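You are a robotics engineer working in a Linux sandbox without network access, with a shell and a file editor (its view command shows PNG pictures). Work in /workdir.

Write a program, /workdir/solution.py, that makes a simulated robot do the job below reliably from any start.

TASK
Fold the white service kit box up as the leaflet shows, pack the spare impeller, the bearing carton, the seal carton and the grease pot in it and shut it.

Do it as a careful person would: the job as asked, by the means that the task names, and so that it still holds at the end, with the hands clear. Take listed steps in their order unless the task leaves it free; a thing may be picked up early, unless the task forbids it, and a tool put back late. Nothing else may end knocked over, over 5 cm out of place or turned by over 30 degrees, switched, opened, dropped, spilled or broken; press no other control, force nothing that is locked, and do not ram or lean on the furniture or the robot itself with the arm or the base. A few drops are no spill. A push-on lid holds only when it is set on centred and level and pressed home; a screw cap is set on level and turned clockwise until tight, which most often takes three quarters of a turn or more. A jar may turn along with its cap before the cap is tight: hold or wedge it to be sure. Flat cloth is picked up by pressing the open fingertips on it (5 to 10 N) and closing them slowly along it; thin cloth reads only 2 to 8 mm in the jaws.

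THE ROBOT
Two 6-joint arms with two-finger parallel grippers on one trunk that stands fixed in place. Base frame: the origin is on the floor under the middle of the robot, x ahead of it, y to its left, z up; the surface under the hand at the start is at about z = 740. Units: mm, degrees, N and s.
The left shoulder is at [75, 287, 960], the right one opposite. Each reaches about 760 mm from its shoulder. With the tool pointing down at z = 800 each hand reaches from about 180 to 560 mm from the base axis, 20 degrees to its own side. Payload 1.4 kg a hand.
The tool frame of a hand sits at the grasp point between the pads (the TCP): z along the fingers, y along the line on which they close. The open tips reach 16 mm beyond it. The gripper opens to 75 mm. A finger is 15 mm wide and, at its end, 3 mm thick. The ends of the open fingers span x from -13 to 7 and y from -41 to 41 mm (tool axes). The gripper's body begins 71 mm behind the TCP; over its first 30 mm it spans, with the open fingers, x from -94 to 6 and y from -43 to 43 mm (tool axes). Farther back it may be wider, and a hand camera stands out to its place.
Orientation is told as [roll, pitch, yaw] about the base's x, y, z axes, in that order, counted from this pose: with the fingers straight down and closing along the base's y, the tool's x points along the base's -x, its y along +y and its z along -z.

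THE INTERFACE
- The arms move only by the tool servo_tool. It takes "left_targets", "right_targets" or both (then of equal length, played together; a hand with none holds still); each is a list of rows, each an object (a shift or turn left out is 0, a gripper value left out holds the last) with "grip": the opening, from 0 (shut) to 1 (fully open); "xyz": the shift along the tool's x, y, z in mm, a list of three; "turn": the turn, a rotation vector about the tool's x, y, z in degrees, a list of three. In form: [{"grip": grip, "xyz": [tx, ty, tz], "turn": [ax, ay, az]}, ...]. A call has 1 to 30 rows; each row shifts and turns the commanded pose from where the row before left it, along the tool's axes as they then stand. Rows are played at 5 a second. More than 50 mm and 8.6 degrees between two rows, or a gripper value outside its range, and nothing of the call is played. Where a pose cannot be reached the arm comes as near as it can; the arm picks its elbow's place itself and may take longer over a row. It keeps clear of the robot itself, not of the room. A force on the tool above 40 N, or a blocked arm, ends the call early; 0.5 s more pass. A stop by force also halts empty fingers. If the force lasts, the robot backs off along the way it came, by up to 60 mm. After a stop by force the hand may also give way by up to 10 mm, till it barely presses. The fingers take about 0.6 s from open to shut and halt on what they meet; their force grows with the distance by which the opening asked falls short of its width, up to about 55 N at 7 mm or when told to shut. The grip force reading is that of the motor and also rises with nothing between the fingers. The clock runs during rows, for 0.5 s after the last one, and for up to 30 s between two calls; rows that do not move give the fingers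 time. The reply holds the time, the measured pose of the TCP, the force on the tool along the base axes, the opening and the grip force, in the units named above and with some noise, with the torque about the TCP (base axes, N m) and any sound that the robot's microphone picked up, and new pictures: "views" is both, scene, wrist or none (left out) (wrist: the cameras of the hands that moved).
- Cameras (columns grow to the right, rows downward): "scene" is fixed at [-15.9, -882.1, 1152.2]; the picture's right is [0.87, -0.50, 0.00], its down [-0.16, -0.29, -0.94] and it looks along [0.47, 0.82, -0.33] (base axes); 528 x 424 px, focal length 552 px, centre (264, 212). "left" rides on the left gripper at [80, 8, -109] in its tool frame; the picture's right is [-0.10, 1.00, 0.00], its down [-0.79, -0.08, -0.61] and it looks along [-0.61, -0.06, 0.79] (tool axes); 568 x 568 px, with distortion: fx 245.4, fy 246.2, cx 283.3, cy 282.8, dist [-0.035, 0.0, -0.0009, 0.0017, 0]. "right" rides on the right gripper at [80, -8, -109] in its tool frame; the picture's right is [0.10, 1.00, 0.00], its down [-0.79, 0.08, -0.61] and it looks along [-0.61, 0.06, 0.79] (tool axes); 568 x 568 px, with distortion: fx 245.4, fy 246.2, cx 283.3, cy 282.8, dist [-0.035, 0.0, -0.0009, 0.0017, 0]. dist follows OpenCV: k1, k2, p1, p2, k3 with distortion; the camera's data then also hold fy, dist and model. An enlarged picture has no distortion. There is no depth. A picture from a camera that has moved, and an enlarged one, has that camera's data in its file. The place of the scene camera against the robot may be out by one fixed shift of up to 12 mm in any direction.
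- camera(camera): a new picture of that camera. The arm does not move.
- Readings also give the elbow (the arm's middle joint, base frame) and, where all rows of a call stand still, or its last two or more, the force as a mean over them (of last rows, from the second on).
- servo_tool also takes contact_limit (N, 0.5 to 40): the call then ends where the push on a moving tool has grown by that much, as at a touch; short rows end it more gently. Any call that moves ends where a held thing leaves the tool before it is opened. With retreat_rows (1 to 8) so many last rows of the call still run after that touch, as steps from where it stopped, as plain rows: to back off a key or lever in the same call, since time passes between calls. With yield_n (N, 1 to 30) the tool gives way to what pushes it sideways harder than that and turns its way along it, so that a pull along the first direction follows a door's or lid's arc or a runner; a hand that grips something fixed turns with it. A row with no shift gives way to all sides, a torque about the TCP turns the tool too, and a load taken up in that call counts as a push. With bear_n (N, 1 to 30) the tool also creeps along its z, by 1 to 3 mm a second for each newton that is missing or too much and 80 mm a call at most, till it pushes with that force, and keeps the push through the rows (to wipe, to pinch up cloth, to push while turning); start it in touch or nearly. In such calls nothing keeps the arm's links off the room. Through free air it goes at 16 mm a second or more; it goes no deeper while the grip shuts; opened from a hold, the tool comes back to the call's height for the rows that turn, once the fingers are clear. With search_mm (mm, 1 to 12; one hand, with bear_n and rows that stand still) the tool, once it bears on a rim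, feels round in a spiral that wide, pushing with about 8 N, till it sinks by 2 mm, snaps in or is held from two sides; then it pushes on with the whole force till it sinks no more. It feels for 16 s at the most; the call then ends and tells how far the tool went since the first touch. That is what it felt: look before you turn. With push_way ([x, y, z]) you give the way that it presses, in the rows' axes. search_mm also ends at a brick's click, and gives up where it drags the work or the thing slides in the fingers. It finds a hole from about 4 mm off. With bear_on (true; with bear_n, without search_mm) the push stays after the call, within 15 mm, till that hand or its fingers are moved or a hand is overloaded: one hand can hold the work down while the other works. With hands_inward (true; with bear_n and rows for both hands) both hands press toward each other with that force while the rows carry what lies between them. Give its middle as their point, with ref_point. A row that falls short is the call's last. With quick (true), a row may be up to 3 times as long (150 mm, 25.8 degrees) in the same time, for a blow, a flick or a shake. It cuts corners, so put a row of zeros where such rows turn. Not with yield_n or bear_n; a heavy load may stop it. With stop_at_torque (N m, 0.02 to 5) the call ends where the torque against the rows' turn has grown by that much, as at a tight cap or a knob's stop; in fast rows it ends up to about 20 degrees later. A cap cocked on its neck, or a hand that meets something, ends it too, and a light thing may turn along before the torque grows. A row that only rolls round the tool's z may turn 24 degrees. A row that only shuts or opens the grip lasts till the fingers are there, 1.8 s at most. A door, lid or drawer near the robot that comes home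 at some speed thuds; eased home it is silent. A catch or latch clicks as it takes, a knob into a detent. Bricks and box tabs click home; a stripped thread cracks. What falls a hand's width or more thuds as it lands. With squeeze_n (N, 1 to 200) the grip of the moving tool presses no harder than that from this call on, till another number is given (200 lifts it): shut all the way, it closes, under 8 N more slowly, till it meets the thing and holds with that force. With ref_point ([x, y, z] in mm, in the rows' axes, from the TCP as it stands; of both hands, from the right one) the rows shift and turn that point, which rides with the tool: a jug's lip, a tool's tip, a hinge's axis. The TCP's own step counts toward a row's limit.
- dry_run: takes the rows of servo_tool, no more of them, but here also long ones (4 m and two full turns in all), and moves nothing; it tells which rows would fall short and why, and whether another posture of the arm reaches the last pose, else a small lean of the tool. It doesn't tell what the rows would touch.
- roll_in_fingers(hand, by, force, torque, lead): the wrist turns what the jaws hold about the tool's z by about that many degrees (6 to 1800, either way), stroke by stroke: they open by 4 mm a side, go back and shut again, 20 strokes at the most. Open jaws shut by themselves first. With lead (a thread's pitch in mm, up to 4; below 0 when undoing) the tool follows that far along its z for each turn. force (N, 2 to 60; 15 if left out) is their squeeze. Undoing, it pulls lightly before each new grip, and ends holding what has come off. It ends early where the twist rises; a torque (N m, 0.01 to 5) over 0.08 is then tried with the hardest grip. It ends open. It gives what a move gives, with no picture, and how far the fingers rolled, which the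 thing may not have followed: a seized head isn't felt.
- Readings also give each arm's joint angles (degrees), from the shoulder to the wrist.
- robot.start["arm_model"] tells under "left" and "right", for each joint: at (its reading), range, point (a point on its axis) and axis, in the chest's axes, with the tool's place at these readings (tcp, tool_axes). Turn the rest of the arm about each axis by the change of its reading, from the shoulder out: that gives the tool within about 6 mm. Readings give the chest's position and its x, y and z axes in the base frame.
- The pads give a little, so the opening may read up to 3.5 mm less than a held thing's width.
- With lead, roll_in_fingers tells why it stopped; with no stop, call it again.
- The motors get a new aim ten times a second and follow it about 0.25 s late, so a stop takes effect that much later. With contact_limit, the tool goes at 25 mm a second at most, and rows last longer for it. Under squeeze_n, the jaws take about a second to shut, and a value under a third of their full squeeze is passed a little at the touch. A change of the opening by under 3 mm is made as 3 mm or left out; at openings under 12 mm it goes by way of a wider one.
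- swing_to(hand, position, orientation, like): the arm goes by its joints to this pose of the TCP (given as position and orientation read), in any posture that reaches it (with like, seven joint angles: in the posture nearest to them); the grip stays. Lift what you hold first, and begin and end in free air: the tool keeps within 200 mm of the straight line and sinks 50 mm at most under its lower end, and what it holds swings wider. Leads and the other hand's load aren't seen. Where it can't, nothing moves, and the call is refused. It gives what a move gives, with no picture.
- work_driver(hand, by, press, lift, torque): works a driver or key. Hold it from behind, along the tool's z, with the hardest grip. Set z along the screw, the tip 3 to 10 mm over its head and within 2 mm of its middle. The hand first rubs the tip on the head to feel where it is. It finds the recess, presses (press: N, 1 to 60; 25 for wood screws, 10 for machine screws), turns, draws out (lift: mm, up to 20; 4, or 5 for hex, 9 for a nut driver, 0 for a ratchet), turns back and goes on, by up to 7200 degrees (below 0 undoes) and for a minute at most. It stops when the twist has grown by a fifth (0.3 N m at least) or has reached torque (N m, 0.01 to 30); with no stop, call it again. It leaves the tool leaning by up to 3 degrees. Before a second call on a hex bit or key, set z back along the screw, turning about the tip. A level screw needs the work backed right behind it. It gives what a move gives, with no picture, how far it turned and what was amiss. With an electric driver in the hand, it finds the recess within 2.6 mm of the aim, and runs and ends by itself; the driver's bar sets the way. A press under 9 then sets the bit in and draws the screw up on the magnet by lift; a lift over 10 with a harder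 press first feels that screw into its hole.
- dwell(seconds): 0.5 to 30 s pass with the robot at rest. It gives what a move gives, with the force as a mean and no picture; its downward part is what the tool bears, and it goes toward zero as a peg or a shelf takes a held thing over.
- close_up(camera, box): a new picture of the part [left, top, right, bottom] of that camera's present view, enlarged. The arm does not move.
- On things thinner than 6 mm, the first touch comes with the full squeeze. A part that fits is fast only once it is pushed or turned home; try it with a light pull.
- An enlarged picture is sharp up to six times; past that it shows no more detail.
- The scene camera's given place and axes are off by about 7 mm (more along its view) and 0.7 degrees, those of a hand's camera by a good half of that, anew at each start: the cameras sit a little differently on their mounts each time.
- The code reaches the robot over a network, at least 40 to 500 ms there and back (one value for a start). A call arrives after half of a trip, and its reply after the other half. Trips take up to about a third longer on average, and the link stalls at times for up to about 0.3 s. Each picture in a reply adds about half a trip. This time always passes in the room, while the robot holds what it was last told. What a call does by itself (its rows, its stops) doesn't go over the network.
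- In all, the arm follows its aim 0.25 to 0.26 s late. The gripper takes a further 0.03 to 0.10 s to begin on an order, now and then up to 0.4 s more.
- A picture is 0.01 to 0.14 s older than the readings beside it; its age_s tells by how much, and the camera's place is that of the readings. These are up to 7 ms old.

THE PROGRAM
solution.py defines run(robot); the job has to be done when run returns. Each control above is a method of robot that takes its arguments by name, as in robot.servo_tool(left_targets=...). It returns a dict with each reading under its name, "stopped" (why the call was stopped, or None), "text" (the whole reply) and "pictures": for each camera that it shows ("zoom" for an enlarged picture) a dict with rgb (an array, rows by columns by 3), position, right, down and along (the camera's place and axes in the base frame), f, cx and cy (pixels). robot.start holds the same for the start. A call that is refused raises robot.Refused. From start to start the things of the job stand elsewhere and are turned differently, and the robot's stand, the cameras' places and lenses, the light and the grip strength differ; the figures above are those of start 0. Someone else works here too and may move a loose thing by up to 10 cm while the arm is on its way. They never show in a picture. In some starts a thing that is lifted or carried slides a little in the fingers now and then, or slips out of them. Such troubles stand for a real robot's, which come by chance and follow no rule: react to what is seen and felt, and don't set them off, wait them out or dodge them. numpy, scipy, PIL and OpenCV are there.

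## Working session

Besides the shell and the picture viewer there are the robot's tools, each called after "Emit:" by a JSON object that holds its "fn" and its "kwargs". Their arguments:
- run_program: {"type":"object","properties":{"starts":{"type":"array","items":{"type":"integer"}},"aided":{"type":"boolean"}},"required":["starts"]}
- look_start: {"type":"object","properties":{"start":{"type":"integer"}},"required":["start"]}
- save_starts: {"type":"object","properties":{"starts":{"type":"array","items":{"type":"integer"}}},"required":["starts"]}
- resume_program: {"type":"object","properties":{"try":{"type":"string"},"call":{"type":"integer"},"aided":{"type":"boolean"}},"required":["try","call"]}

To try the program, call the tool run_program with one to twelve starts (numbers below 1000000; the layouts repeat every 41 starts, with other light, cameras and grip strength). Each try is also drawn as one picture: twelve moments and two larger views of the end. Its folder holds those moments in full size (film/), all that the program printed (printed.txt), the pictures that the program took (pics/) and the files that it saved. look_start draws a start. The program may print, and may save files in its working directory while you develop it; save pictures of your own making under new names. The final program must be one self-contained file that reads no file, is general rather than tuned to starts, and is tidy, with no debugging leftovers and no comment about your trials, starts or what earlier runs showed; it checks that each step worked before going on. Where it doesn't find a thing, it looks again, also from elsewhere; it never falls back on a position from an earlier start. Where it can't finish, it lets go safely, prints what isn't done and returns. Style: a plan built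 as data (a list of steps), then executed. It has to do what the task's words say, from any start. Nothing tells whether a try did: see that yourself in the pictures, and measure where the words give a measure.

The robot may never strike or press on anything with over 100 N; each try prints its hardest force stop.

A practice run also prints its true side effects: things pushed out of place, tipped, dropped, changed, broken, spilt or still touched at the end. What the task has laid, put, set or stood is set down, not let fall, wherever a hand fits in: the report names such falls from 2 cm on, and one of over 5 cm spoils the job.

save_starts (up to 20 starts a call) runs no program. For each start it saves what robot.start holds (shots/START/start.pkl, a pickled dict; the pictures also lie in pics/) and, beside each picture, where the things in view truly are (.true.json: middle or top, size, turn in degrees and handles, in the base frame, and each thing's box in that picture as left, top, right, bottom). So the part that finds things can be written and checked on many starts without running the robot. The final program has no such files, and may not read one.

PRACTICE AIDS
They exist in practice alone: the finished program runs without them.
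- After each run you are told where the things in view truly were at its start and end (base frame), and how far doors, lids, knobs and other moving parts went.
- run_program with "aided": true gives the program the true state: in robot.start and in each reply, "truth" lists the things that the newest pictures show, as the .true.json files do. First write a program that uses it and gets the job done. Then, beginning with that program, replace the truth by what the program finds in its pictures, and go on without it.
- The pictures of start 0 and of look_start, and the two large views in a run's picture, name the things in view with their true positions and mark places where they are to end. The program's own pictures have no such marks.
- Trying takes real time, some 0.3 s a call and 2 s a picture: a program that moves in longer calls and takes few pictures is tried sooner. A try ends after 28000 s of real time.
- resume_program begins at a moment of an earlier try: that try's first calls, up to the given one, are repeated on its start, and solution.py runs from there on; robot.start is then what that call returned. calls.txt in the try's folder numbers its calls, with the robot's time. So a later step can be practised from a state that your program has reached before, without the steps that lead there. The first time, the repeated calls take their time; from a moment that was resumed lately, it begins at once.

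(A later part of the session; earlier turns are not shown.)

```bash
cd /workdir; cat dev/dv.py; cat dev/ls dev/lg; grep -n "lift" runs/079_start13/log.txt | head; sed -n 1,90p runs/079_start13/log.txt | cut -c1-220
```

```text
"""development helpers: counting robot, checkpoints, truth printing, overlays"""
import sys,pickle,os,time,traceback; sys.path.insert(0,'/workdir/dev')
from core import *
import core
np.set_printoptions(precision=1,suppress=True,linewidth=170)
SH={'':'box','right side':'RS','left side':'LS','right front ear':'RFE','left front ear':'LFE','right back ear':'RBE','left back ear':'LBE','front wall':'FW','wall top':'WT','inner wall':'IW','back wall':'BW','lid':'LID','lid flap':'FL','right lid wing':'RW','left lid wing':'LW'}
PN={'RS':'right side','LS':'left side','RFE':'right front ear','LFE':'left front ear','RBE':'right back ear','LBE':'left back ear','FW':'front wall','WT':'wall top','IW':'inner wall','BW':'back wall','LID':'lid','FL':'flap','RW':'right wing','LW':'left wing'}
AB={v:k for k,v in PN.items()}
def angles(r):
    o={}
    for t in r.get('truth',[]):
        n=t['name'][22:]
        if t['name'].startswith('white') and n in SH: o[SH[n]]=t['now'] if 'now' in t else (*t['centre'],t['yaw'],t['tilt'])
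    return o
def things(r): return {i.name:(*t['centre'],t['yaw'],t['tilt']) for t in r.get('truth',[]) for i in KIT if t['name'].endswith(i.name) and not t['name'].startswith('goal') and 'centre' in t}
def log(*a): open('log.txt','a').write(' '.join(map(str,a)).replace('np.float64','')+'\n')
f0=lambda v:','.join(f'{c:.0f}' for c in v).replace('-0,','0,')
class Count:
    def __init__(s,robot,n=0): s._r=robot; s.n=n; s.start=robot.start; s.Refused=robot.Refused; s.last=robot.start; s.true=angles(robot.start); s.things=things(robot.start)
    def __getattr__(s,k):
        f=getattr(s._r,k)
        def g(**kw):
            s.n+=1; r=f(**kw); s.last=r
            s.true.update(angles(r)); s.things.update(things(r))
            if r.get('stopped') or (k=='servo_tool' and 'short' in r['text']): log('ODD',s.n,r.get('stopped'),[l for l in r['text'].split('\n') if 'short' in l])
            snd=re.findall('heard:.*',r.get('text',''))
            if snd: log('SOUND',s.n,snd)
            return r
        return g
def small(v):
    v=copy(v); v.rgb=v.rgb.astype(np.uint8); v.masks={}; v.__dict__.pop('red',None); v.__dict__.pop('bright',None); return v
def big(v): v.rgb=v.rgb.astype(np.float32); return v
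def save(rig,name):
    d={k:v for k,v in rig.__dict__.items() if k!='robot'}; d['reply']={k:v for k,v in rig.reply.items() if k!='pictures'}
    d['first']={k:small(v) for k,v in rig.first.items()}
    for v in d['first'].values(): v.rgb=v.arms=None
    os.makedirs('ck',exist_ok=True); pickle.dump((rig.robot.n,d,rig.robot.true),open(f'ck/{rig.robot.n}.pkl','wb'))
def load(robot,run,call):
    import glob
    n,d,true=pickle.load(open(glob.glob(f'/workdir/runs/{run}*/ck/{call}.pkl')[0],'rb')); rig=Rig.__new__(Rig); rig.__dict__={"caution":{"other arm":0,"body":0},**d}; rig.robot=Count(robot,n); rig.robot.true={**true,**rig.robot.true}
    return rig
def snap(rig,c=(0,0,30),half=60):
    u=rig.first['scene'].project(rig.box.point(c)); x0=np.clip(u[0]-half*1.245,0,528-2.49*half); y0=np.clip(u[1]-half,0,424-2*half)
    rig.robot.close_up(camera='scene',box=[int(x0),int(y0),int(x0+2.49*half),int(y0+2*half)])
def overlay(view,name):
    im=cv2.resize(np.clip(view.rgb[...,::-1],0,255).astype(np.uint8),None,fx=1.25,fy=1.25)
    if hasattr(view,'marks'):
        for u,g in zip(view.project(view.marks[0]),view.marks[1]): cv2.circle(im,tuple(int(c*1.25+.6) for c in u),1,(0,200,0) if g else (0,0,255),-1)
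    if name: os.makedirs('fit',exist_ok=True); cv2.imwrite(f'fit/{name}.jpg',im)
    return im
RIG=[None]; LAST={}; CHEAT=[False]
def install():
  _see=Belief.see_box
  def see(self,view,unsure=()):
    r=_see(self,view,unsure)
    if not unsure and RIG[0]: overlay(view,f'{RIG[0].robot.n:04d}_{view.source[0]}_{int(100*(r or 0))}')
    return r
  Belief.see_box=see
  _play=Rig.play
  def play(self,poses,rows_per_call,*pa,**o):
    try: _play(self,poses,rows_per_call,*pa,**o)
    finally:
        B=self.box; s=f'{self.robot.n} {sys._getframe(3 if sys._getframe(2).f_code.co_name=="go" else 2).f_code.co_name[:9]}'
        for h in poses:
            a=self.aim[h]; p,R=self.pose(h)
            s+=f' {h[0]}@{f0(B.local(self.where(h)))} e{f0(B.axes.T@(self.where(h)-a.p))} r{f0(B.axes.T@rotvec(R@a.axes.T))} F{f0(B.axes.T@self.felt(h))} w{self.opening(h):.0f}/{self.reply[h+"_finger_force"]:.0f}'
        for k,v in angles(self.robot.last).items():
            if k=='box':
                if k not in LAST or max(abs(np.subtract(v,LAST[k])))>1.5: s+=f' box{f0(v)}'; LAST[k]=v
            elif abs(v-LAST.get(k,0))>1.2: s+=f' {k}={v:.0f}'; LAST[k]=v
        for k,v in things(self.robot.last).items():
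            if k in LAST and max(abs(np.subtract(v,LAST[k])))>3: s+=f' {k[:3]}{f0(v)}'
            LAST[k]=v
        log(s)
  Rig.play=play
  def look(self,hand):
    v=self.view(hand); b=deepcopy(self.belief); share=self.belief.see_box(v)
    if share is not None and share<.65: os.makedirs('obs',exist_ok=True); pickle.dump((b,[small(v)],b.box,[],dict(self.robot.true)),open(f'obs/look{self.robot.n:04d}.pkl','wb')); log('LOOK',self.robot.n,f'{share:.2f}')
    if share is not None and share<.4: raise Trouble("the box is not where it was")
  Rig.look=look
  _cp=Rig.choose_pair; _ch=Rig.choose
  def rnd(r): return re.sub(r'(\d\.\d)\d+',r'\1',str(r))
  def cp(self,*a): r=_cp(self,*a); self.rehearsing or log('  pair',rnd(r)); return r
  def ch(self,*a): r=_ch(self,*a); self.rehearsing or log('  choose',rnd(r)); return r
  Rig.choose_pair=cp; Rig.choose=ch
  _fb=core.fit_box
  def fb(belief,views,before,unsure):
    rig=RIG[0]; os.makedirs('obs',exist_ok=True); pickle.dump((belief,[small(v) for v in views],before,unsure,dict(rig.robot.true)),open(f'obs/{rig.robot.n:04d}.pkl','wb'))
    r=_fb(belief,views,before,unsure); rig.share=r[0]; return r
  core.fit_box=fb
  _in=core.inspect
  def ins(rig,likely):
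    try: _in(rig,likely)
    finally:
        B=rig.box; T=rig.robot.true; o=[]; bad=False
        for k,v in sorted(T.items()):
            if k=='box': o.append('@'+f0((v[0],v[1],v[3]))+' d'+f0(change_to(Box((v[0],v[1],v[3]),B.angles),B.place))+(f' tilt{v[4]}' if v[4] else '')); continue
            b=B.angle(PN[k])
            if PN[k] in likely or abs(b-v)>4: o.append(f'{k}={v:.0f}'+(f'/{b:.0f}' if abs(b-v)>2 else ''))
            if CHEAT[0] and abs(b-v)>5: rig.belief.expect(PN[k],v,1)
        if 'box' not in T or not rig.robot.last.get('truth'): o=['@'+f0(B.place)]+[f'{AB[k]}~{B.angle(k):.0f}' for k in likely]
        log('SEEN',rig.robot.n,f't{rig.reply["time"]:.0f} s{getattr(rig,"share",0):.2f}',*o)
    save(rig,'')
  core.inspect=ins
  _pf=core.perform
  def pf(rig,step): log('STEP',rig.robot.n,step.name); return _pf(rig,step)
  core.perform=pf
  _si=core.sight_item
  def si(rig,hand,item):
    r=_si(rig,hand,item); t=rig.robot.things.get(item.name)
    log('ITEM',rig.robot.n,item.name[:4],hand[0],'none' if r is None else f'off{r:.0f}','@'+f0(item.place),t and f'd{f0(item.place[:2]-t[:2])} y{(item.yaw-t[3]+45)%90-45:.0f} tilt{t[4]}'); return r
  core.sight_item=si
  _fi=core.fit_item
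  def fi(view,item):
    os.makedirs('obs',exist_ok=True); pickle.dump((small(view),item,RIG[0].robot.things.get(item.name)),open(f'obs/item{RIG[0].robot.n:04d}.pkl','wb')); return _fi(view,item)
  core.fit_item=fi
  core.print=lambda *a: log('SAYS',RIG[0].robot.n,*a)
def begin(robot):
    install(); rig=RIG[0]=Rig(Count(robot)); survey(rig); T=rig.robot.things; b=rig.robot.true.get('box')
    log('SURVEY',rig.robot.n,f't{rig.reply["time"]:.0f}',int(rig.bench.edge),f0(rig.bench.leaflet),b and 'd'+f0(change_to(Box((b[0],b[1],b[3]),rig.box.angles),rig.box.place)),*[i.name[:3]+('-' if i.place is None else f0(i.place[:2]-T[i.name][:2]) if i.name in T else '?') for i in rig.items])
    save(rig,''); return rig
def resume(robot,run,call):
    install(); rig=RIG[0]=load(robot,run,call); return rig
def carry_on(rig,first=0,last=99):
    plan=core.make_plan(rig)
    try:
        for k,st in enumerate(plan):
            if first<=k<=last and not core.perform(rig,st): log('FAILED',k,st.name); return False
    except Exception: log('CRASH',traceback.format_exc()); return False
    log('END',rig.robot.n,rig.reply['time']); return True
def filming(rig,fn,where,half=40):
    old=Rig.play
    def p(self,poses,*a,**k):
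        old(self,poses,*a,**k)
        if fn in (sys._getframe(3).f_code.co_name,sys._getframe(2).f_code.co_name): snap(self,where(self),half)
    Rig.play=p
#!/bin/bash
/workdir/dev/lg $1 | grep -v -E " (drag|land|__exit__) " | sed -E 's/^([0-9]+) [a-z_<>]+ /\1 /; s/ r-?[0-9]+,-?[0-9]+,-?[0-9]+//' | cut -c1-130
#!/bin/bash
# usage: lg [run prefix] ; prints log without travel lines
d=$(ls -d /workdir/runs/${1:-0}* | tail -1); grep -v " travel " $d/log.txt
16:STEP 32 lift the right side
30:51 lift_edge l@85,1,1 e0,0,-0 r-1,1,0 F-10,1,-21 w64/22
31:52 lift_edge l@85,1,1 e0,0,-0 r-1,1,0 F-9,0,-22 w64/6
32:53 lift_edge l@82,1,2 e-3,0,-0 r0,0,-0 F-5,1,-16 w62/13 RS=5
33:54 lift_edge l@73,2,-1 e-12,1,-2 r1,1,-1 F-3,2,-15 w38/0 box427,42,741,179,0 RS=0
34:55 lift_edge l@74,1,-2 e-12,0,-4 r1,1,-1 F-5,2,-15 w38/0
35:56 lift_edge l@75,1,-3 e-11,0,-5 r1,2,-1 F-6,3,-15 w38/0
36:57 lift_edge l@84,1,42 e-1,0,0 r0,0,0 F1,-2,0 w75/0 box430,42,742,180,0
37:58 lift_edge l@82,2,82 e-3,1,5 r1,1,0 F0,1,2 w75/0
45:67 lift_edge l@84,-1,1 e1,0,-0 r-1,0,0 F-9,1,-21 w65/9 box428,42,741,180,0
1 travel l@143,-481,211 e0,1,1 r0,0,0 F3,0,-0 w75/0 box442,-117,741,173,0
4 travel l@156,-123,108 e1,1,-2 r0,0,-0 F-2,2,-0 w75/0
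6 travel l@119,-90,109 e1,-1,-1 r0,0,-0 F0,0,-0 w75/0
8 travel l@144,-115,108 e4,-5,-2 r-2,-1,-0 F1,-2,1 w75/0
10 travel l@148,-115,110 e1,1,0 r0,0,-0 F2,-2,0 w75/0
12 travel l@112,-80,110 e1,1,-0 r0,0,-0 F-2,1,1 w75/0
15 travel l@197,-414,261 e0,1,1 r0,0,-0 F2,2,-1 w75/0
16 travel r@56,273,212 e0,-1,2 r0,0,0 F2,1,-1 w75/0
19 travel r@59,64,108 e-2,0,-2 r0,0,-0 F0,-2,-0 w75/0
21 travel r@18,39,110 e-1,-2,-0 r0,0,0 F0,0,-0 w75/0
23 travel r@45,55,110 e0,0,-0 r0,0,-0 F2,1,0 w75/0
25 travel r@54,58,111 e-1,-2,1 r0,0,0 F1,0,-0 w75/0
27 travel r@11,33,110 e0,-2,0 r0,0,0 F-2,0,-0 w75/0
29 travel r@134,222,262 e1,0,2 r0,0,-0 F1,0,-2 w75/0
SURVEY 32 t74 276 752,60,-4 d-7,5,1 imp-17,-1 bea-21,-7 sea-6,15 gre-13,10
STEP 32 lift the right side
  pair ('left', ((50, -120), 90, -0.2, 0), ((50, 220), 180, 0.1, 0.4))
36 travel l@48,-109,40 e-2,11,-3 r1,1,-1 F-3,2,-1 w0/42
37 travel r@53,219,41 e3,-1,-2 r0,-1,-0 F0,-1,-2 w0/39
40 drag l@100,-275,1 e4,-2,-2 r0,0,-0 F1,-5,-9 w0/43 r@55,67,2 e-4,2,-1 r0,0,-0 F-1,-6,-13 w0/39 box430,42,742,179,0
41 drag l@94,-274,63 e-6,1,2 r0,1,-0 F1,0,1 w0/42 r@48,66,66 e-6,-1,3 r0,1,-0 F0,-1,2 w0/40
42 travel r@149,368,262 e0,1,2 r0,0,0 F0,0,2 w75/0
43 travel l@130,-273,262 e0,0,2 r0,0,-0 F1,0,-1 w75/0
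SEEN 45 t108 s0.96 @430,42,179 d-9,5,1
  choose ('left', ((0.0), -1))
46 travel l@81,7,39 e2,7,1 r0,0,-1 F-1,1,-0 w75/0
48 land l@85,0,12 e6,0,-1 r-1,0,-1 F0,0,-1 w75/0
49 land l@85,1,2 e6,1,-1 r-1,0,-0 F-1,1,-3 w75/0
50 land l@85,4,2 e0,4,1 r0,1,-0 F2,0,-19 w75/0
51 lift_edge l@85,1,1 e0,0,-0 r-1,1,0 F-10,1,-21 w64/22
52 lift_edge l@85,1,1 e0,0,-0 r-1,1,0 F-9,0,-22 w64/6
53 lift_edge l@82,1,2 e-3,0,-0 r0,0,-0 F-5,1,-16 w62/13 RS=5
54 lift_edge l@73,2,-1 e-12,1,-2 r1,1,-1 F-3,2,-15 w38/0 box427,42,741,179,0 RS=0
55 lift_edge l@74,1,-2 e-12,0,-4 r1,1,-1 F-5,2,-15 w38/0
56 lift_edge l@75,1,-3 e-11,0,-5 r1,2,-1 F-6,3,-15 w38/0
57 lift_edge l@84,1,42 e-1,0,0 r0,0,0 F1,-2,0 w75/0 box430,42,742,180,0
58 lift_edge l@82,2,82 e-3,1,5 r1,1,0 F0,1,2 w75/0
59 travel l@143,-274,263 e2,0,3 r0,0,0 F1,0,-1 w75/0
SEEN 61 t142 s0.96 RS=0 @430,42,180 d-10,5,0
  choose ('left', ((0.0), -1))
62 travel l@80,5,40 e1,5,2 r0,0,-1 F-1,1,-0 w75/0
64 land l@84,-2,12 e5,-2,-1 r-1,0,-1 F0,0,-0 w75/0
65 land l@83,-1,2 e4,-1,-1 r-1,0,-0 F0,1,-4 w75/0
66 land l@83,1,2 e-1,2,0 r0,1,-0 F2,-1,-16 w75/0
67 lift_edge l@84,-1,1 e1,0,-0 r-1,0,0 F-9,1,-21 w65/9 box428,42,741,180,0
68 lift_edge l@84,-1,1 e1,0,-0 r-1,0,0 F-9,1,-21 w65/10
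69 lift_edge l@82,-1,1 e-1,0,-1 r0,0,-0 F-5,1,-15 w61/9 RS=7
70 lift_edge l@82,-1,1 e-1,0,-1 r0,0,-0 F-6,2,-16 w60/7 RS=13
71 lift_edge l@74,0,-2 e-9,1,-4 r1,1,-1 F-4,2,-13 w37/0 box430,41,741,180,0 RS=1
72 lift_edge l@75,0,-3 e-8,0,-5 r1,1,-1 F-6,2,-15 w37/0
73 lift_edge l@82,-1,43 e-1,0,1 r0,0,0 F1,-2,1 w75/0 box434,41,741,180,0
74 lift_edge l@78,4,81 e-5,5,5 r1,1,0 F0,0,0 w75/0
75 travel l@139,-275,264 e2,0,4 r0,0,0 F0,0,-0 w75/0
SEEN 77 t175 s0.97 RS=1 @434,41,180 d-10,4,1
  choose ('left', ((0.0), -1))
78 travel l@81,5,40 e1,5,2 r0,0,-1 F-1,2,-0 w75/0
80 land l@84,0,13 e4,0,-0 r-1,0,-1 F0,0,-0 w75/0
81 land l@84,0,2 e5,0,-1 r-1,0,-0 F-1,0,-3 w75/0
82 land l@84,3,2 e0,3,0 r0,1,-0 F2,0,-17 w75/0
83 lift_edge l@87,0,1 e3,0,-1 r-1,0,0 F-10,2,-21 w68/10 box433,40,741,-180,0
84 lift_edge l@87,0,1 e3,0,-1 r-1,0,0 F-10,1,-21 w68/10
85 lift_edge l@79,1,1 e-5,1,-1 r0,0,-0 F-5,1,-14 w56/0
86 lift_edge l@73,2,0 e-11,2,-2 r1,2,-1 F-3,3,-15 w40/0 box430,40,741,-180,0
87 lift_edge l@73,1,-2 e-11,1,-4 r1,2,-1 F-4,3,-15 w36/0
88 lift_edge l@74,0,-3 e-11,0,-6 r1,2,-1 F-5,2,-14 w36/0
89 lift_edge l@84,2,44 e0,2,2 r0,0,-0 F1,-1,0 w75/0 box434,40,741,-180,0
90 lift_edge l@79,8,84 e-5,8,6 r1,1,-0 F0,0,1 w75/0
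91 travel l@142,-277,263 e2,0,3 r-1,1,-1 F2,1,-0 w75/0
SEEN 93 t208 s0.97 RS=1 @434,40,-180 d-10,4,1
  choose ('left', ((0.0), -1))
94 travel l@86,4,38 e6,4,0 r0,0,0 F-1,2,-0 w75/0
96 land l@88,-1,11 e8,-1,-2 r-1,0,0 F0,0,-0 w75/0
97 land l@86,0,2 e6,0,-1 r-1,0,0 F-1,0,-3 w75/0
98 land l@86,3,2 e0,3,-0 r1,1,0 F2,0,-17 w75/1
99 lift_edge l@88,0,1 e2,0,-1 r-1,0,0 F-10,1,-22 w67/11
100 lift_edge l@88,0,1 e2,0,-1 r-1,0,0 F-9,0,-22 w67/11
101 lift_edge l@76,2,1 e-10,1,-1 r0,1,-1 F-3,2,-14 w42/0 box431,39,741,-180,0
102 lift_edge l@74,1,-0 e-11,1,-2 r0,2,-1 F-4,1,-15 w38/0
103 lift_edge l@75,1,-2 e-11,0,-4 r0,2,-1 F-4,3,-15 w38/0
104 lift_edge l@76,0,-3 e-10,0,-5 r1,2,-1 F-7,3,-14 w37/0
105 lift_edge l@86,2,43 e0,2,1 r0,0,0 F3,-3,-0 w75/0 box435,39,741,-179,0
106 lift_edge l@83,5,82 e-3,5,5 r0,1,0 F1,0,0 w75/0
107 travel l@141,-279,264 e3,0,4 r-1,2,-1 F0,0,-1 w75/0
SEEN 109 t242 s0.97 RS=2 @435,39,-179 d-10,5,1
  choose ('left', ((0.0), -1))
110 travel l@83,7,39 e3,7,1 r0,0,0 F-1,2,-1 w75/0
112 land l@85,2,14 e6,2,1 r-1,0,0 F0,0,0 w75/0
113 land l@86,1,2 e6,1,-1 r-1,0,0 F-1,-1,-3 w75/0
114 land l@85,4,2 e-1,3,0 r0,1,0 F2,0,-16 w75/1
115 lift_edge l@88,1,1 e2,0,-1 r-1,0,0 F-9,1,-21 w68/8 box433,39,741,-179,0
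```

```bash
cd /workdir; for s in 0 2 10 19; do echo == $s; grep -B3 -A0 -m1 " lift_edge " runs/079_start$s/log.txt | head -3;  grep " lift_edge " runs/079_start$s/log.txt | grep -v "w75/0" | cut -c1-120; done; echo; for s in 0 2 10 13 19 32; do echo == 078 $s;  grep -E " lift_edge " runs/078_start$s/log.txt | grep -v "w75/0" | cut -c1-120 | head -12; done
```

```text
== 0
34 land l@83,-52,10 e4,-2,-3 r-1,0,0 F0,0,-1 w75/0
35 land l@83,-51,3 e3,-2,-0 r0,0,0 F1,1,-8 w75/0
36 land l@83,-52,3 e0,-1,1 r0,0,0 F6,-1,-20 w74/0
37 lift_edge l@86,-51,1 e4,0,-1 r-1,-1,-0 F-5,-1,-21 w56/6
38 lift_edge l@86,-52,1 e4,0,-2 r-1,-1,-0 F-6,0,-23 w56/10
39 lift_edge l@84,-51,1 e2,0,-2 r0,0,-0 F-6,1,-16 w56/10 RS=6
40 lift_edge l@84,-52,0 e2,0,-3 r-1,0,-0 F-6,1,-16 w55/9 RS=13
41 lift_edge l@85,-52,-0 e2,-1,-3 r-1,0,-0 F-8,1,-15 w55/7 RS=20
42 lift_edge l@86,-52,-0 e3,-1,-3 r-1,-1,-0 F-9,3,-16 w54/8 RS=28
== 2
76 land r@-83,-53,11 e-4,-3,-2 r-1,0,1 F0,0,-2 w75/0
77 land r@-83,-52,3 e-4,-2,-0 r0,0,-0 F0,-1,-8 w75/0
78 land r@-84,-52,2 e0,0,-0 r0,0,-0 F-6,-1,-18 w74/0
79 lift_edge r@-85,-53,1 e-2,-1,-1 r-1,1,0 F6,0,-22 w56/14
80 lift_edge r@-85,-53,1 e-2,-1,-1 r-1,1,0 F8,0,-22 w56/11
81 lift_edge r@-83,-53,0 e0,-1,-2 r0,1,0 F5,1,-16 w56/10 LS=7
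82 lift_edge r@-83,-53,-0 e0,-1,-3 r0,0,0 F6,1,-16 w56/8 LS=14
83 lift_edge r@-83,-53,-0 e0,-1,-3 r0,0,0 F8,1,-17 w55/6 LS=20
84 lift_edge r@-83,-54,-1 e0,-2,-3 r0,0,0 F9,2,-15 w55/7 LS=28
== 10
98 land l@84,-51,11 e4,-1,-2 r-1,0,-0 F0,0,-1 w75/0
99 land l@83,-51,4 e4,-1,1 r0,0,0 F1,0,-7 w75/0
100 land l@83,-54,4 e0,-3,0 r0,0,0 F6,-2,-18 w74/0
101 lift_edge l@87,-51,3 e4,0,-1 r-1,-1,-0 F-5,-1,-24 w57/6
102 lift_edge l@87,-51,3 e4,0,-1 r-1,-1,-1 F-7,0,-24 w56/12
103 lift_edge l@85,-51,2 e2,0,-2 r0,0,-1 F-6,1,-16 w55/10 RS=7
104 lift_edge l@85,-51,1 e2,0,-3 r0,0,-0 F-7,2,-16 w55/8 RS=13
105 lift_edge l@86,-51,1 e3,-1,-3 r-1,-1,-0 F-7,1,-17 w55/6 RS=20
106 lift_edge l@87,-51,1 e3,-1,-3 r-1,0,-0 F-9,1,-16 w54/8 RS=28
== 19
79 land l@83,-51,13 e3,-1,0 r-1,-1,-1 F0,0,-0 w75/0
80 land l@82,-50,2 e3,0,-1 r-1,0,-1 F-1,0,-4 w75/0
81 land l@82,-52,2 e0,-1,0 r0,1,-0 F0,-2,-20 w75/0
82 lift_edge l@82,-50,2 e0,0,1 r-1,1,-1 F-9,1,-23 w64/6
83 lift_edge l@82,-50,2 e0,0,1 r-1,1,-1 F-8,-1,-22 w64/7
84 lift_edge l@80,-50,2 e-2,0,-0 r0,0,-1 F-6,0,-18 w61/13 RS=6
85 lift_edge l@80,-50,2 e-2,0,-0 r0,1,-1 F-7,1,-17 w60/11 RS=13
86 lift_edge l@81,-50,2 e-1,0,-0 r0,0,-1 F-9,1,-16 w60/7 RS=21
87 lift_edge l@72,-49,-3 e-11,1,-5 r1,2,-1 F-5,1,-15 w35/0 box459,40,741,-177,0 RS=6
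98 lift_edge l@82,-50,2 e0,0,1 r-1,0,-0 F-8,0,-24 w64/6
99 lift_edge l@82,-50,2 e0,0,1 r-1,0,-0 F-8,0,-22 w64/7
100 lift_edge l@80,-50,2 e-2,-1,0 r-1,0,-0 F-6,1,-15 w63/10 RS=14
101 lift_edge l@80,-50,2 e-2,0,-0 r-1,1,-1 F-7,1,-17 w63/7 RS=21
102 lift_edge l@80,-51,2 e-2,-1,-0 r0,1,-0 F-8,1,-16 w62/8 RS=29
103 lift_edge l@81,-51,2 e-1,-1,-0 r0,1,-0 F-8,1,-17 w61/7 RS=38

== 078 0
171 lift_edge r@87,50,3 e4,1,-1 r1,-1,0 F-7,0,-24 w62/22 box415,31,741,-180,0
172 lift_edge r@87,50,3 e4,1,-1 r1,-1,0 F-7,0,-23 w62/7
173 lift_edge r@85,49,2 e2,1,-2 r0,-1,0 F-5,-1,-17 w62/10 RS=8
174 lift_edge r@84,49,2 e2,1,-2 r0,0,0 F-7,-1,-16 w62/7 RS=14
175 lift_edge r@84,50,2 e1,2,-3 r0,-1,0 F-7,-2,-16 w61/10 RS=22
176 lift_edge r@84,50,2 e1,2,-3 r0,-1,0 F-8,-2,-17 w60/10 RS=31
177 lift_edge r@81,48,42 e-1,0,-2 r0,0,-0 F3,3,0 w74/0 box420,31,741,-180,0 RS=11
178 lift_edge r@78,45,82 e-5,-4,3 r-1,1,-0 F0,1,1 w74/0
== 078 2
156 lift_edge r@-85,-52,2 e-4,-1,-1 r0,1,0 F8,0,-24 w56/4 box426,-34,741,0,0
157 lift_edge r@-85,-52,2 e-3,-1,-1 r0,1,0 F7,0,-23 w56/11
158 lift_edge r@-83,-52,1 e-1,-1,-2 r0,1,0 F7,1,-15 w56/10 LS=7
159 lift_edge r@-84,-53,1 e-2,-1,-3 r0,1,0 F7,0,-16 w56/8 LS=14
160 lift_edge r@-84,-53,0 e-2,-1,-3 r-1,1,0 F8,2,-17 w55/6 LS=20
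161 lift_edge r@-73,-52,-3 e9,-1,-7 r0,-1,1 F6,1,-14 w36/0 box430,-33,741,0,0 LS=6
172 lift_edge r@-84,-53,2 e-3,0,-2 r0,1,1 F6,0,-22 w58/21
173 lift_edge r@-84,-53,2 e-3,0,-2 r0,1,1 F6,-1,-22 w58/10
174 lift_edge r@-82,-54,1 e0,0,-2 r0,1,1 F6,1,-14 w58/10 LS=13
175 lift_edge r@-82,-54,1 e0,0,-3 r0,0,1 F7,1,-16 w58/7 LS=20
176 lift_edge r@-83,-54,1 e-1,-1,-3 r0,0,1 F8,2,-16 w57/9 LS=27
177 lift_edge r@-81,-55,0 e0,-2,-3 r0,0,1 F8,0,-17 w57/6 box436,-33,741,0,0 LS=29
== 078 10
== 078 13
192 lift_edge l@84,0,2 e0,1,-0 r-1,0,0 F-7,0,-22 w62/23
193 lift_edge l@84,0,2 e0,1,-0 r-1,0,0 F-7,1,-22 w62/6
194 lift_edge l@81,0,1 e-3,0,-1 r0,0,-0 F-5,2,-15 w62/6 RS=8
195 lift_edge l@81,-1,1 e-3,0,-1 r0,0,0 F-6,1,-16 w61/9 RS=15
196 lift_edge l@82,-2,0 e-2,-1,-2 r0,0,0 F-7,2,-15 w60/5 RS=22
197 lift_edge l@82,-2,0 e-2,-1,-2 r0,0,0 F-7,2,-16 w60/6 RS=31
== 078 19
== 078 32
```

```bash
cd /workdir; for s in 19 0; do echo == $s; awk '/STEP.*roll the front/{f=1} /SEEN/{if(f&&n++>0)exit} f' runs/079_start$s/log.txt | grep -v -E " (travel|land|__exit__) " | sed -E 's/^([0-9]+) [a-z_<>]+ /\1 /' | cut -c1-130 | head -32; done
```

```text
== 19
STEP 355 roll the front wall into its slots
  pair ('left', (0, -15, 1, -20), ((20, 50), 135, -0.2, 0.4))
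363 l@19,-204,9 e4,0,-1 r0,-1,1 F0,1,-0 w58/0
364 l@17,-194,10 e2,-2,-1 r0,0,0 F-3,3,-2 w58/0
365 l@17,-183,35 e2,-1,1 r0,0,0 F-1,3,0 w58/0 IW=2 WT=3 FW=28
366 l@17,-168,55 e2,1,2 r1,0,0 F0,3,0 w58/0 IW=5 WT=6 FW=38
367 l@17,-150,70 e2,1,1 r1,0,0 F-1,3,1 w58/0 IW=7 WT=8 FW=50
368 l@18,-128,84 e3,3,3 r1,0,-0 F0,1,2 w58/0 FW=64
369 l@17,-104,91 e2,5,3 r1,0,-1 F-3,3,-0 w58/0 FW=77
370 l@18,-82,93 e3,5,-0 r1,0,0 F-2,3,-0 w58/0 FW=90
371 l@18,-74,91 e3,4,-4 r1,-1,-0 F-1,5,1 w58/0 IW=10 WT=12 RFE=100 LFE=99
372 l@17,-66,88 e2,1,-3 r0,-1,0 F-2,5,-3 w58/0 IW=13 WT=20 FW=92 RFE=107 LFE=105
373 l@18,-56,80 e3,1,-3 r0,-1,0 F-1,4,-3 w58/0 WT=37
374 l@17,-50,71 e2,0,-3 r0,0,0 F-2,4,-4 w58/0 WT=52
375 l@17,-51,51 e2,-3,-8 r-1,0,1 F1,0,-5 w55/1 WT=88 FW=84 RFE=93 RS=89 LFE=93 LS=89
376 l@17,-52,47 e2,-4,-2 r-1,0,1 F0,0,-10 w55/0 WT=92 IW=15 RS=90 LS=90
377 l@17,-52,42 e2,-4,-1 r-1,0,1 F0,1,-9 w55/0 WT=89 IW=25 FW=85
378 l@14,-91,11 e-1,-4,5 r-1,1,1 F-1,3,-7 w29/3 IW=61 FW=90 WT=97 RFE=90 LFE=90
379 l@14,-90,7 e-1,-3,1 r0,0,1 F0,4,-12 w30/7 IW=64 WT=94
380 l@14,-88,4 e-1,0,-3 r1,0,1 F1,2,-2 w9/38 IW=110 WT=70 RS=88 LS=88
381 l@14,-88,3 e-1,0,-4 r-2,1,-1 F5,-9,0 w9/46 WT=69
382 l@14,-91,4 e-1,-3,-3 r0,0,2 F-1,5,-5 w14/9 IW=102 WT=78
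383 l@14,-75,68 e-1,8,2 r1,1,-0 F-2,1,-1 w0/44 box393,28,741,-178,0 IW=61 WT=52 FW=52 RFE=88 RS=85 LFE=88 LS=84
384 l@18,-73,53 e3,10,-1 r2,0,-1 F-1,-1,-20 w0/44 IW=69 FW=56 RFE=94 RS=90 LFE=95 LS=90
385 l@26,-82,94 e-3,2,2 r0,0,0 F0,1,2 w0/45 IW=61 RFE=90 RS=84 FW=52 LFE=90 LS=84
SEEN 390 t795 s0.79 FW=52 IW=61/49 LS=84 RS=84 WT=52/60 @393,27,-178 d-1,-3,-1
  pair ('left', (0, -15, 1, -20), ((20, 50), 135, -0.2, 0.4))
398 l@17,-95,60 e2,0,-0 r0,-1,1 F-1,-1,-0 w58/0
399 l@16,-85,59 e1,-2,-2 r0,0,0 F-1,1,-1 w58/0
400 l@17,-72,55 e2,0,1 r-1,0,-0 F-4,1,-5 w58/0 FW=63 RFE=103 RS=86 LFE=105 LS=86
401 l@16,-69,54 e1,-2,2 r0,0,0 F-3,2,-6 w58/0 WT=54 FW=67 RFE=108 RS=88 LFE=110 LS=88
402 l@16,-67,53 e1,-4,3 r0,0,0 F-3,2,-6 w58/0 FW=70 RFE=112 RS=90 LFE=114 LS=90
== 0
STEP 325 roll the front wall into its slots
  pair ('left', (0, -15, 1, -20), ((20, 50), 135, -0.2, 0.4))
333 l@22,-207,10 e7,-2,3 r0,-1,0 F-3,1,-12 w57/0
334 l@21,-207,8 e6,-14,1 r-2,-1,1 F-3,3,-11 w58/1
335 l@17,-186,32 e2,-2,1 r0,0,0 F-1,2,1 w57/0 IW=1 WT=1 FW=23
336 l@17,-174,53 e2,-3,2 r0,0,0 F-1,4,1 w57/0 IW=4 WT=5 FW=33
337 l@17,-158,70 e2,-3,2 r0,0,-0 F-1,4,0 w57/0 IW=7 WT=8 FW=43
338 l@16,-135,84 e1,-1,5 r1,0,-0 F-1,3,-0 w57/0 FW=57
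339 l@15,-107,91 e0,5,4 r2,0,-0 F-2,3,-2 w57/0 FW=74
340 l@15,-82,95 e0,7,1 r2,0,-0 F-2,3,0 w57/0 WT=6 FW=89
341 l@15,-73,93 e0,4,-3 r2,0,-0 F-1,5,0 w57/0 IW=10 WT=12 FW=90
342 l@15,-64,89 e0,2,-2 r1,0,0 F-1,5,-2 w57/0 IW=13 WT=22
343 l@15,-56,83 e0,0,-1 r1,0,-0 F-1,5,-4 w57/0 WT=35
344 l@14,-48,71 e-1,1,-2 r1,0,0 F-2,2,-3 w57/0 WT=53 RFE=92 LFE=93
345 l@15,-53,51 e0,-5,-8 r-1,0,1 F2,-2,-5 w58/1 WT=89 FW=82 RFE=89 RS=89 LFE=89 LS=89
346 l@15,-53,47 e0,-5,-2 r-1,0,1 F1,0,-10 w58/1 IW=19
347 l@15,-53,42 e0,-5,-1 r-1,0,1 F0,1,-9 w57/0 WT=84 IW=32
348 l@13,-90,8 e-2,-3,2 r0,0,1 F-2,3,-5 w29/4 IW=62 FW=90 WT=97
349 l@12,-87,7 e-3,1,0 r2,1,1 F1,1,-3 w9/43 box388,26,741,-179,0 IW=112 WT=68
350 l@13,-87,6 e-2,1,-1 r-2,2,-1 F5,-9,-2 w10/46 IW=114 WT=66
SOUND 351 ['heard: click, click']
351 l@13,-90,6 e-2,-2,-1 r1,0,1 F-2,4,-6 w14/10 IW=101 WT=80
352 l@18,-83,66 e3,0,0 r0,0,-1 F-1,1,0 w0/39
353 l@18,-82,53 e3,1,-1 r0,0,-1 F-1,0,-23 w0/39 WT=85 IW=94
354 l@29,-83,94 e0,0,2 r1,1,0 F0,0,1 w0/39
SEEN 359 t766 s0.83 FW=90/92 IW=94 LS=89 RFE=90/94 RS=89 WT=85/79 @388,27,-179 d-1,3,0
STEP 359 lift the back wall
  choose ('left', (96.5, -30, -1, -30))
365 l@99,-36,34 e3,-6,-2 r-1,-1,0 F-1,1,-2 w30/0
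366 l@97,-33,35 e1,-3,-1 r0,0,0 F-1,1,-0 w2/28
367 l@94,-46,36 e1,0,0 r0,0,-0 F-2,0,-1 w2/28 box374,9,742,162,0
368 l@96,-49,73 e0,1,2 r0,0,-0 F0,-1,1 w30/0
```

```bash
cd /workdir; cat > dev/seg <<'EOF'
#!/bin/bash
# usage: seg RUN_startN from to [width]
awk -v a=$2 -v b=$3 '{n=($1+0>0)?$1+0:(($2+0>0)?$2+0:n)} n>=a&&n<=b' /workdir/runs/$1/log.txt | grep -v -E "^[0-9]+ travel .*w75/0$" | sed -E 's/^([0-9]+) ([a-z_<>]{2})[a-z_<>]* /\1\2 /; s/ r-?[01],-?[01],-?[01] / /g' | cut -c1-${4:-130}
EOF
chmod +x dev/seg; dev/seg 079_start0 198 215; echo; dev/seg 079_start0 433 593
```

```text
SEEN 198 t401 s0.87 @382,21,180 d-2,2,-0
  pair ('left', (1, 85, 0, 0), ((40, 120), 270, -0.2, 0.8))
199tr l@-106,-115,64 e3,3,-5 F-2,2,-0 w60/0
201tr r@31,150,46 e-1,-4,0 F1,0,-1 w0/38
202la r@41,120,12 e1,0,-1 F1,0,0 w0/38
203la r@42,122,3 e2,2,-0 F-1,-1,-5 w0/37
204la r@42,122,2 e0,0,-0 F0,1,-12 w0/38
206tw l@-102,-117,27 e3,1,-1 F0,0,-1 w60/0
207tw l@-102,-117,22 e3,1,-6 F-2,0,-1 w20/0
208tw l@-65,-64,30 e18,-14,-0 r-2,-2,-8 F1,0,-1 w4/31 box374,22,743,-175,1 LFE=136 LS=81
210tw l@-66,-84,72 e-2,-1,2 F0,0,1 w30/0 box374,22,741,-176,0 LFE=80
211__ r@29,153,45 e-4,-3,-0 F-1,0,1 w0/38
212tr l@105,-297,261 e3,0,1 F2,1,-1 w74/0
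213tr r@100,344,262 e2,0,2 F-1,1,1 w74/0
SEEN 215 t446 s0.86 LFE=80 LS=80 @374,22,-176 d-1,1,0
  choose ('right', (96.5, -30, 1, -30))

SEEN 433 t956 s0.85 BW=48 LID=41 RFE=90/94 @368,29,171 d-1,3,0
STEP 433 fold the right wing in
  choose ('left', (96.5, -30, -1, 0))
437tr l@99,-30,74 e3,0,-2 F0,1,-1 w30/0
439ca l@99,-32,36 e3,-2,-0 F0,0,-1 w30/0
440ca l@98,-31,34 e2,-1,-2 F0,1,-3 w2/29
441ca l@22,-82,36 e2,-1,-0 F-2,1,0 w2/29 box412,28,743,140,0
442ca l@97,-30,77 e0,0,1 F-1,0,1 w30/0 box412,27,741,140,0
SEEN 445 t980 s0.81 RFE=90/94 @412,27,140 d-2,2,0
  pair ('right', (((123.0), 274), 1, 0, 0, -20), ((55, -45), 90, 0.1, -0.8))
446tr r@127,125,211 e4,1,0 F-1,2,0 w40/0
LOOK 447 0.61
448tr l@82,-68,44 e2,1,-1 F1,0,-1 w0/41
449la l@57,-47,13 e2,-2,-0 F-1,-1,0 w0/42
450la l@52,-45,8 e-3,0,5 F-2,-1,-8 w0/41 BW=47
451la l@55,-46,7 e3,-1,-2 F1,-1,-7 w0/41 box412,29,742,140,0
LOOK 452 0.60
453tw r@126,125,176 e3,2,-0 F0,0,-1 w40/0
454tw r@127,123,176 e4,0,-0 F0,0,-2 w2/34
455tw r@123,119,175 e3,-1,-0 F0,-3,0 w2/34 RW=24 LID=39
456tw r@115,116,176 e3,-2,0 F0,2,0 w2/34 RW=49 LID=37
457tw r@102,119,176 e3,-2,1 F-1,3,0 w2/34 RW=74 LID=35
458tw r@89,127,175 e3,-4,1 F-1,3,-0 w2/34 box410,30,742,140,0 RW=100
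459tw r@76,140,172 e3,-5,2 F1,2,-0 w2/34 RW=124 LID=32
460tw r@66,160,166 e2,-3,2 F-1,2,-1 w2/34 RW=149 FL=-10 LID=29
462tw r@91,124,209 e-1,-3,4 F-1,0,2 w22/0 FL=-1 RW=88 LID=37
463__ l@74,-70,54 e-2,-3,3 F2,1,-0 w0/42
464tr r@-127,353,262 e-3,0,2 F2,0,-0 w75/0 BW=40
465tr l@285,-140,264 e0,0,4 F1,1,1 w74/0 box408,33,741,141,0
SEEN 467 t1034 s0.77 BW=40 LID=37 RFE=90/94 RW=88 @408,33,141 d-2,2,-0
STEP 467 fold the left wing in
  pair ('right', (((-123.0), 274), -1, 0, 0, -20), ((55, -45), 135, 0.1, 0))
468tr r@-123,160,202 e0,-3,-0 F-1,-3,1 w40/0
470tr l@61,-41,56 e1,0,-2 F0,0,0 w0/43
471la l@59,-46,12 e4,-1,-1 F0,-1,-1 w0/42
472la l@58,-46,1 e3,-1,-2 F0,-1,-4 w0/42
473la l@58,-46,1 e0,0,-0 F1,-1,-11 w0/42
475tw r@-124,154,168 e-1,-1,0 F0,0,-1 w40/0
476tw r@-125,154,165 e-2,-1,-2 F2,-1,-2 w2/33 LW=0
477tw r@-122,149,167 e-2,-2,-1 r0,0,-2 F-2,-2,0 w2/34 LW=24 LID=35
478tw r@-113,147,168 e-2,-3,-0 F0,2,1 w2/34 LW=49 LID=32
479tw r@-100,149,169 e0,-4,1 F0,2,-1 w2/34 LW=75 LID=29
480tw r@-85,158,166 e1,-4,2 F1,2,-0 w2/33 LW=100 LID=27
481tw r@-71,172,160 e2,-3,1 F0,2,-0 w2/33 LW=126
482tw r@-62,190,149 e3,-2,1 F0,0,0 w2/33 LW=150 FL=-13 LID=25
484tw r@-92,160,202 e-1,-4,6 F0,-1,0 w22/0 FL=-1 LW=88 LID=33
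485__ l@60,-44,57 e-3,-1,1 F0,0,1 w0/42
486tr r@-127,354,262 e1,1,2 F2,1,-1 w75/0 BW=35
487tr l@281,-139,261 e2,1,1 F1,1,0 w75/0 LID=31
SEEN 489 t1084 s0.87 BW=35 LID=31 LW=88 RFE=90/94 @408,33,141 d-1,2,-0
STEP 489 fold the flap in
  choose ('left', (96.5, -30, -1, 0))
493tr l@100,-32,74 e3,-2,-2 F0,0,-1 w30/0
495ca l@101,-31,34 e4,-1,-2 F0,1,-1 w30/0
496ca l@97,-31,34 e1,-1,-2 F0,0,-3 w2/29
497ca l@104,72,35 e3,0,-1 F-2,1,-0 w2/29 box382,19,742,-176,0
498ca l@98,-30,77 e2,0,1 F0,0,0 w30/0
SEEN 501 t1109 s0.85 RFE=90/94 @382,19,-176 d-2,3,0
  pair ('right', ((-40, 329), -1, -45, 20, -20), ((0, -10), 90, -0.2, -0.8))
502tr r@-14,205,230 e1,-2,-1 F-1,-1,-1 w40/0
504tr l@-7,-41,45 e4,2,-1 F0,0,-1 w0/41
505la l@3,-13,11 e3,-3,-2 F0,0,-1 w0/42
506la l@3,-14,2 e3,-4,-1 F1,1,-4 w0/42
507la l@3,-14,1 e0,0,-1 F1,-2,-11 w0/41
509tw r@-39,203,205 e1,-3,-0 F0,0,-2 w40/0
510tw r@-38,195,206 e2,-1,-2 F-2,-1,-1 w2/55 FL=19
511tw r@-38,194,200 e2,-6,-2 r-2,-1,0 F-1,1,0 w2/34 FL=27 LID=39
512tw r@-39,201,193 e1,-4,-2 F0,0,1 w2/34 FL=42 LID=38
513tw r@-39,206,184 e1,-4,-3 F0,0,1 w2/34 FL=56
514tw r@-39,210,175 e1,-3,-3 F-1,0,-0 w2/34 FL=70 LID=36
515tw r@-39,215,164 e1,-3,-3 F1,1,-1 w2/34 FL=84 LID=33
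516tw r@-39,222,151 e1,-1,-4 F0,2,-0 w2/34 FL=97 LID=32
518tw r@-21,197,207 e-3,-3,1 F0,-1,0 w22/0 FL=56
519__ l@-13,-47,47 e-3,2,3 F0,-1,1 w0/41 LID=29
520tr r@124,333,262 e1,0,2 F1,0,1 w75/0 box384,-9,741,174,0 FL=44
521tr l@77,-308,262 e1,-2,2 F1,1,-0 w74/0 box396,-5,741,171,0 BW=23 WT=76 IW=103
SEEN 528 t1154 s0.87 BW=23 FL=44 LID=30 RFE=90/94 @396,-5,171 d-1,2,-1
  choose ('left', (96.5, -30, -1, 0))
532tr l@99,-27,74 e2,3,-2 F-1,2,-0 w30/0
534ca l@100,-31,34 e4,-1,-2 F0,0,-0 w30/0
535ca l@98,-30,33 e2,0,-3 F0,1,-2 w2/28
536ca l@117,-29,34 e-1,-2,-2 F2,-1,2 w2/28 box384,18,742,-176,0
537ca l@96,-30,76 e0,0,0 F0,0,1 w30/0
SEEN 540 t1180 s0.86 RFE=90/94 @384,18,-176 d-1,2,-0
  pair ('right', ((-40, 329), -1, -45, 0, -20), ((55, -45), 90, -0.2, -0.4))
541tr r@-15,225,203 e0,-1,-1 F1,0,-2 w40/0
543tr l@45,-66,49 e1,-2,-4 F0,-1,-1 w0/38
544la l@57,-48,12 e2,-3,-1 F0,1,-1 w0/38
545la l@57,-48,2 e2,-3,-1 F0,1,-4 w0/37
546la l@56,-48,1 e-1,0,-0 F0,-1,-11 w0/38
548tw r@-38,228,177 e2,-1,-3 F-2,0,-0 w40/0
549tw r@-41,227,178 e-1,-1,-1 F-1,0,-0 w2/34 LID=30
550tw r@-40,231,172 e0,-3,1 F1,0,-1 w2/34 FL=52
551tw r@-40,236,162 e0,-2,-0 F1,1,-1 w2/33 FL=61 LID=29
552tw r@-40,242,151 e0,-1,-1 F2,0,-0 w2/34 FL=71
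553tw r@-39,246,140 e1,0,-2 F1,1,-0 w2/34 FL=80 LID=27
554tw r@-39,247,131 e1,-4,-0 F0,1,-1 w2/33 FL=89
555tw r@-40,251,120 e0,-3,-0 F0,1,-1 w2/33 FL=98
557tw r@-23,241,182 e-4,-3,7 F1,0,0 w22/0 FL=57
558__ l@42,-66,53 e-3,3,1 F0,0,1 w0/38
560tr l@82,-308,264 e0,-1,4 F1,1,-1 w74/0
SEEN 562 t1226 s0.85 BW=23/15 FL=57 LID=27 RFE=90/94 @384,18,-176 d-1,3,-0
STEP 562 pack the impeller
563tr l@-3,-449,55 e-1,-1,0 F-2,-1,-1 w74/0 BW=14
ITEM 564 impe l off10 @358,466,740 d-1,1 y42 tilt0
565tr l@-2,-459,57 e2,-2,2 F-1,-1,0 w74/0
ITEM 566 impe l off1 @357,466,740 d-2,1 y42 tilt0
567sh l@-1,-447,26 e1,-1,-2 F0,1,-1 w74/0
568sh l@0,-446,0 e2,0,0 F-1,1,-6 w74/0
569sh l@0,-446,0 e2,0,-0 F-1,1,-4 w74/0
570sh l@-1,-446,-0 e2,-1,-1 F-1,0,0 w52/16 imp355,465,749,-133,0
571sh l@-2,-447,41 e0,-1,1 F-1,0,-0 w52/16 imp357,466,791,-133,0
573tr l@-39,-30,78 e5,2,-5 F0,0,-0 w52/17 imp421,52,829,20,1
LOOK 574 0.56
575se l@-39,-29,11 e5,3,-4 F0,0,-1 w52/16 imp421,52,762,20,1
576se l@-37,-30,1 e7,2,-2 F-1,1,-6 w52/16 imp420,53,752,20,1
577se l@-39,-32,1 e5,0,-2 F-3,1,-5 w52/16
578se l@-36,-33,2 e8,-1,-1 F-2,0,-5 w68/0 box387,17,741,-176,0
579se l@-40,-29,83 e4,3,0 F1,0,1 w68/0
ITEM 580 impe l none @425,56,743 d2,4 y45 tilt0
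SEEN 593 t1269 s0.14 BW=14/22 RFE=90/94 @387,17,-176 d-1,3,-1
```

```bash
cd /workdir; dev/seg 079_start10 401 425 | head -30; dev/seg 079_start10 513 542; grep ITEM 079_start2/log.txt runs/079_start2/log.txt 2>/dev/null | cut -d: -f2 | tail -14; cat dev/vi.py
```

```text
SEEN 401 t896 s0.87 BW=48 LID=39 RFE=90/94 @379,60,171 d7,0,1
STEP 401 fold the right wing in
SAYS 404 fold the right wing in: the impeller can't be reached
405le l@142,-241,267 e0,0,3 F1,0,2 w75/0 r@49,382,265 e0,-4,3 F0,0,1 w75/0
406le l@142,-241,270 e0,0,3 F0,0,1 w75/0
407le r@49,377,270 e0,-4,4 F0,0,0 w75/0
SEEN 411 t910 s0.85 BW=48 LID=39 RFE=90/94 RW=0/-6 @379,60,171 d9,0,0
SAYS 414 fold the right wing in: the impeller can't be reached
415le l@146,-241,257 e0,-1,-1 F1,0,-1 w75/0 r@41,389,263 e-4,-1,2 F-1,1,1 w75/0
416le r@39,388,265 e-3,-1,2 F-2,-1,1 w75/0
417le l@146,-242,256 e0,0,-1 F0,0,-0 w75/0
SEEN 421 t921 s0.87 BW=48 LID=39 RFE=90/94 RW=0/-2 @379,60,171 d7,0,1
  choose ('left', (0, -83.2, -1, -30))
425tr l@21,-83,69 e1,0,-2 F0,1,-0 w30/0
SEEN 513 t1126 s0.88 BW=36 FL=55 LID=29 RFE=90/94 @375,20,-175 d8,1,-0
STEP 513 pack the impeller
ITEM 515 impe l off8 @508,388,740 d10,-1 y14 tilt0
516sh l@-155,-357,27 e-1,-2,-1 F0,1,-0 w75/0
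517sh l@-153,-357,-1 e0,-1,-1 F-1,1,-6 w75/0
518sh l@-153,-357,-1 e0,-1,-1 F-1,1,-6 w75/0
519sh l@-156,-357,-1 e-2,-1,-1 F0,0,-5 w52/16
520sh l@-156,-357,40 e-2,-1,-0 F1,1,2 w52/16 imp501,389,790,-104,0
522tr l@-45,-29,79 e-1,3,-4 F0,0,-1 w52/16 imp419,56,830,49,1
524se l@-44,-30,12 e0,2,-3 F0,0,0 w52/17 imp417,57,763,49,1
525se l@-40,-31,2 e4,1,-1 F0,0,-7 w52/16 imp414,58,752,49,1
526se l@-41,-31,2 e3,1,-1 F-1,0,-6 w52/17
527se l@-37,-34,2 e7,-2,-1 r-1,-2,-0 F-2,1,-6 w67/0 box378,19,741,-175,0
528se l@-45,-27,82 e-1,5,-1 F0,0,1 w68/0
ITEM 529 impe l none @424,57,743 d7,-1 y16 tilt0
SEEN 532 t1170 s0.87 RFE=90/94 @378,19,-175 d6,1,-0
SAYS 535 pack the impeller: the impeller can't be reached
536le l@73,-304,263 e-3,2,2 F0,0,0 w75/0 r@139,322,263 e3,-3,2 F-1,0,1 w75/0
537le r@141,320,267 e1,-2,4 F-2,1,1 w75/0
538le l@70,-303,265 e-3,1,2 F-1,0,2 w75/0
SEEN 542 t1179 s0.89 RFE=90/94 @378,19,-175 d8,0,-0
SAYS 542 pack the impeller: the impeller can't be reached
ITEM 48 impe l off4 @385,438,740 d-10,-1 y2 tilt0
ITEM 50 grea r off9 @568,-301,740 d-8,3 y18 tilt0
ITEM 52 grea r off2 @568,-303,740 d-8,1 y18 tilt0
ITEM 64 grea r off3 @458,-427,740 d-6,2 y18 tilt0
ITEM 500 impe l off0 @385,438,740 d-10,-1 y2 tilt0
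ITEM 515 impe l off3 @339,8,743 d-11,2 y3 tilt0
ITEM 520 bear l off19 @518,404,740 d-11,1 y0 tilt0
ITEM 522 bear l off1 @519,404,740 d-10,1 y-0 tilt0
ITEM 536 bear l off4 @424,0,743 d-9,-1 y-1 tilt0
ITEM 542 seal r off34 @364,-482,740 d-6,1 y1 tilt0
ITEM 544 seal r off2 @365,-481,740 d-5,2 y1 tilt0
ITEM 558 seal r off6 @330,-53,743 d-9,1 y0 tilt0
ITEM 563 grea r off2 @457,-425,740 d-7,4 y18 tilt0
ITEM 576 grea r off9 @415,-55,743 d-10,2 y-44 tilt0
"""offline check of fit_item on saved close views: vi.py GLOB [show]"""
from dv import *
import glob
ims=[]
for f in sorted(glob.glob('/workdir/runs/'+sys.argv[1])):
    v,item,t=pickle.load(open(f,'rb')); big(v); r=fit_item(v,item)
    s=f.split('/')[3][4:]+' '+f[-8:-4]+' '+item.name[:4]+(' none' if r is None else f' d{f0(r.place[:2]-t[:2])}' if t else ' ?')
    if r is None or len(sys.argv)>3: print(s)
    if r is None or len(sys.argv)>3:
        im=overlay(v,None); m=cv2.resize(v.mask(item.colour).astype(np.uint8),im.shape[1::-1]); c,_=cv2.findContours(m,cv2.RETR_LIST,cv2.CHAIN_APPROX_NONE); cv2.drawContours(im,c,-1,(0,255,255),1)
        m=cv2.resize(v.arms.astype(np.uint8),im.shape[1::-1]); c,_=cv2.findContours(m,cv2.RETR_LIST,cv2.CHAIN_APPROX_NONE); cv2.drawContours(im,c,-1,(255,0,255),1)
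        for u in v.project((r or item).corners()): cv2.circle(im,tuple(int(c*1.25) for c in u),2,(0,0,255),-1)
        ims.append(cv2.resize(im,(330,330)))
if len(sys.argv)>2 and ims:
    ims=eval('ims['+sys.argv[2]+']'); ims+=[ims[0]*0]*(-len(ims)%3)
    cv2.imwrite('/workdir/view/a.png',np.vstack([np.hstack(ims[i:i+3]) for i in range(0,len(ims),3)]))
```

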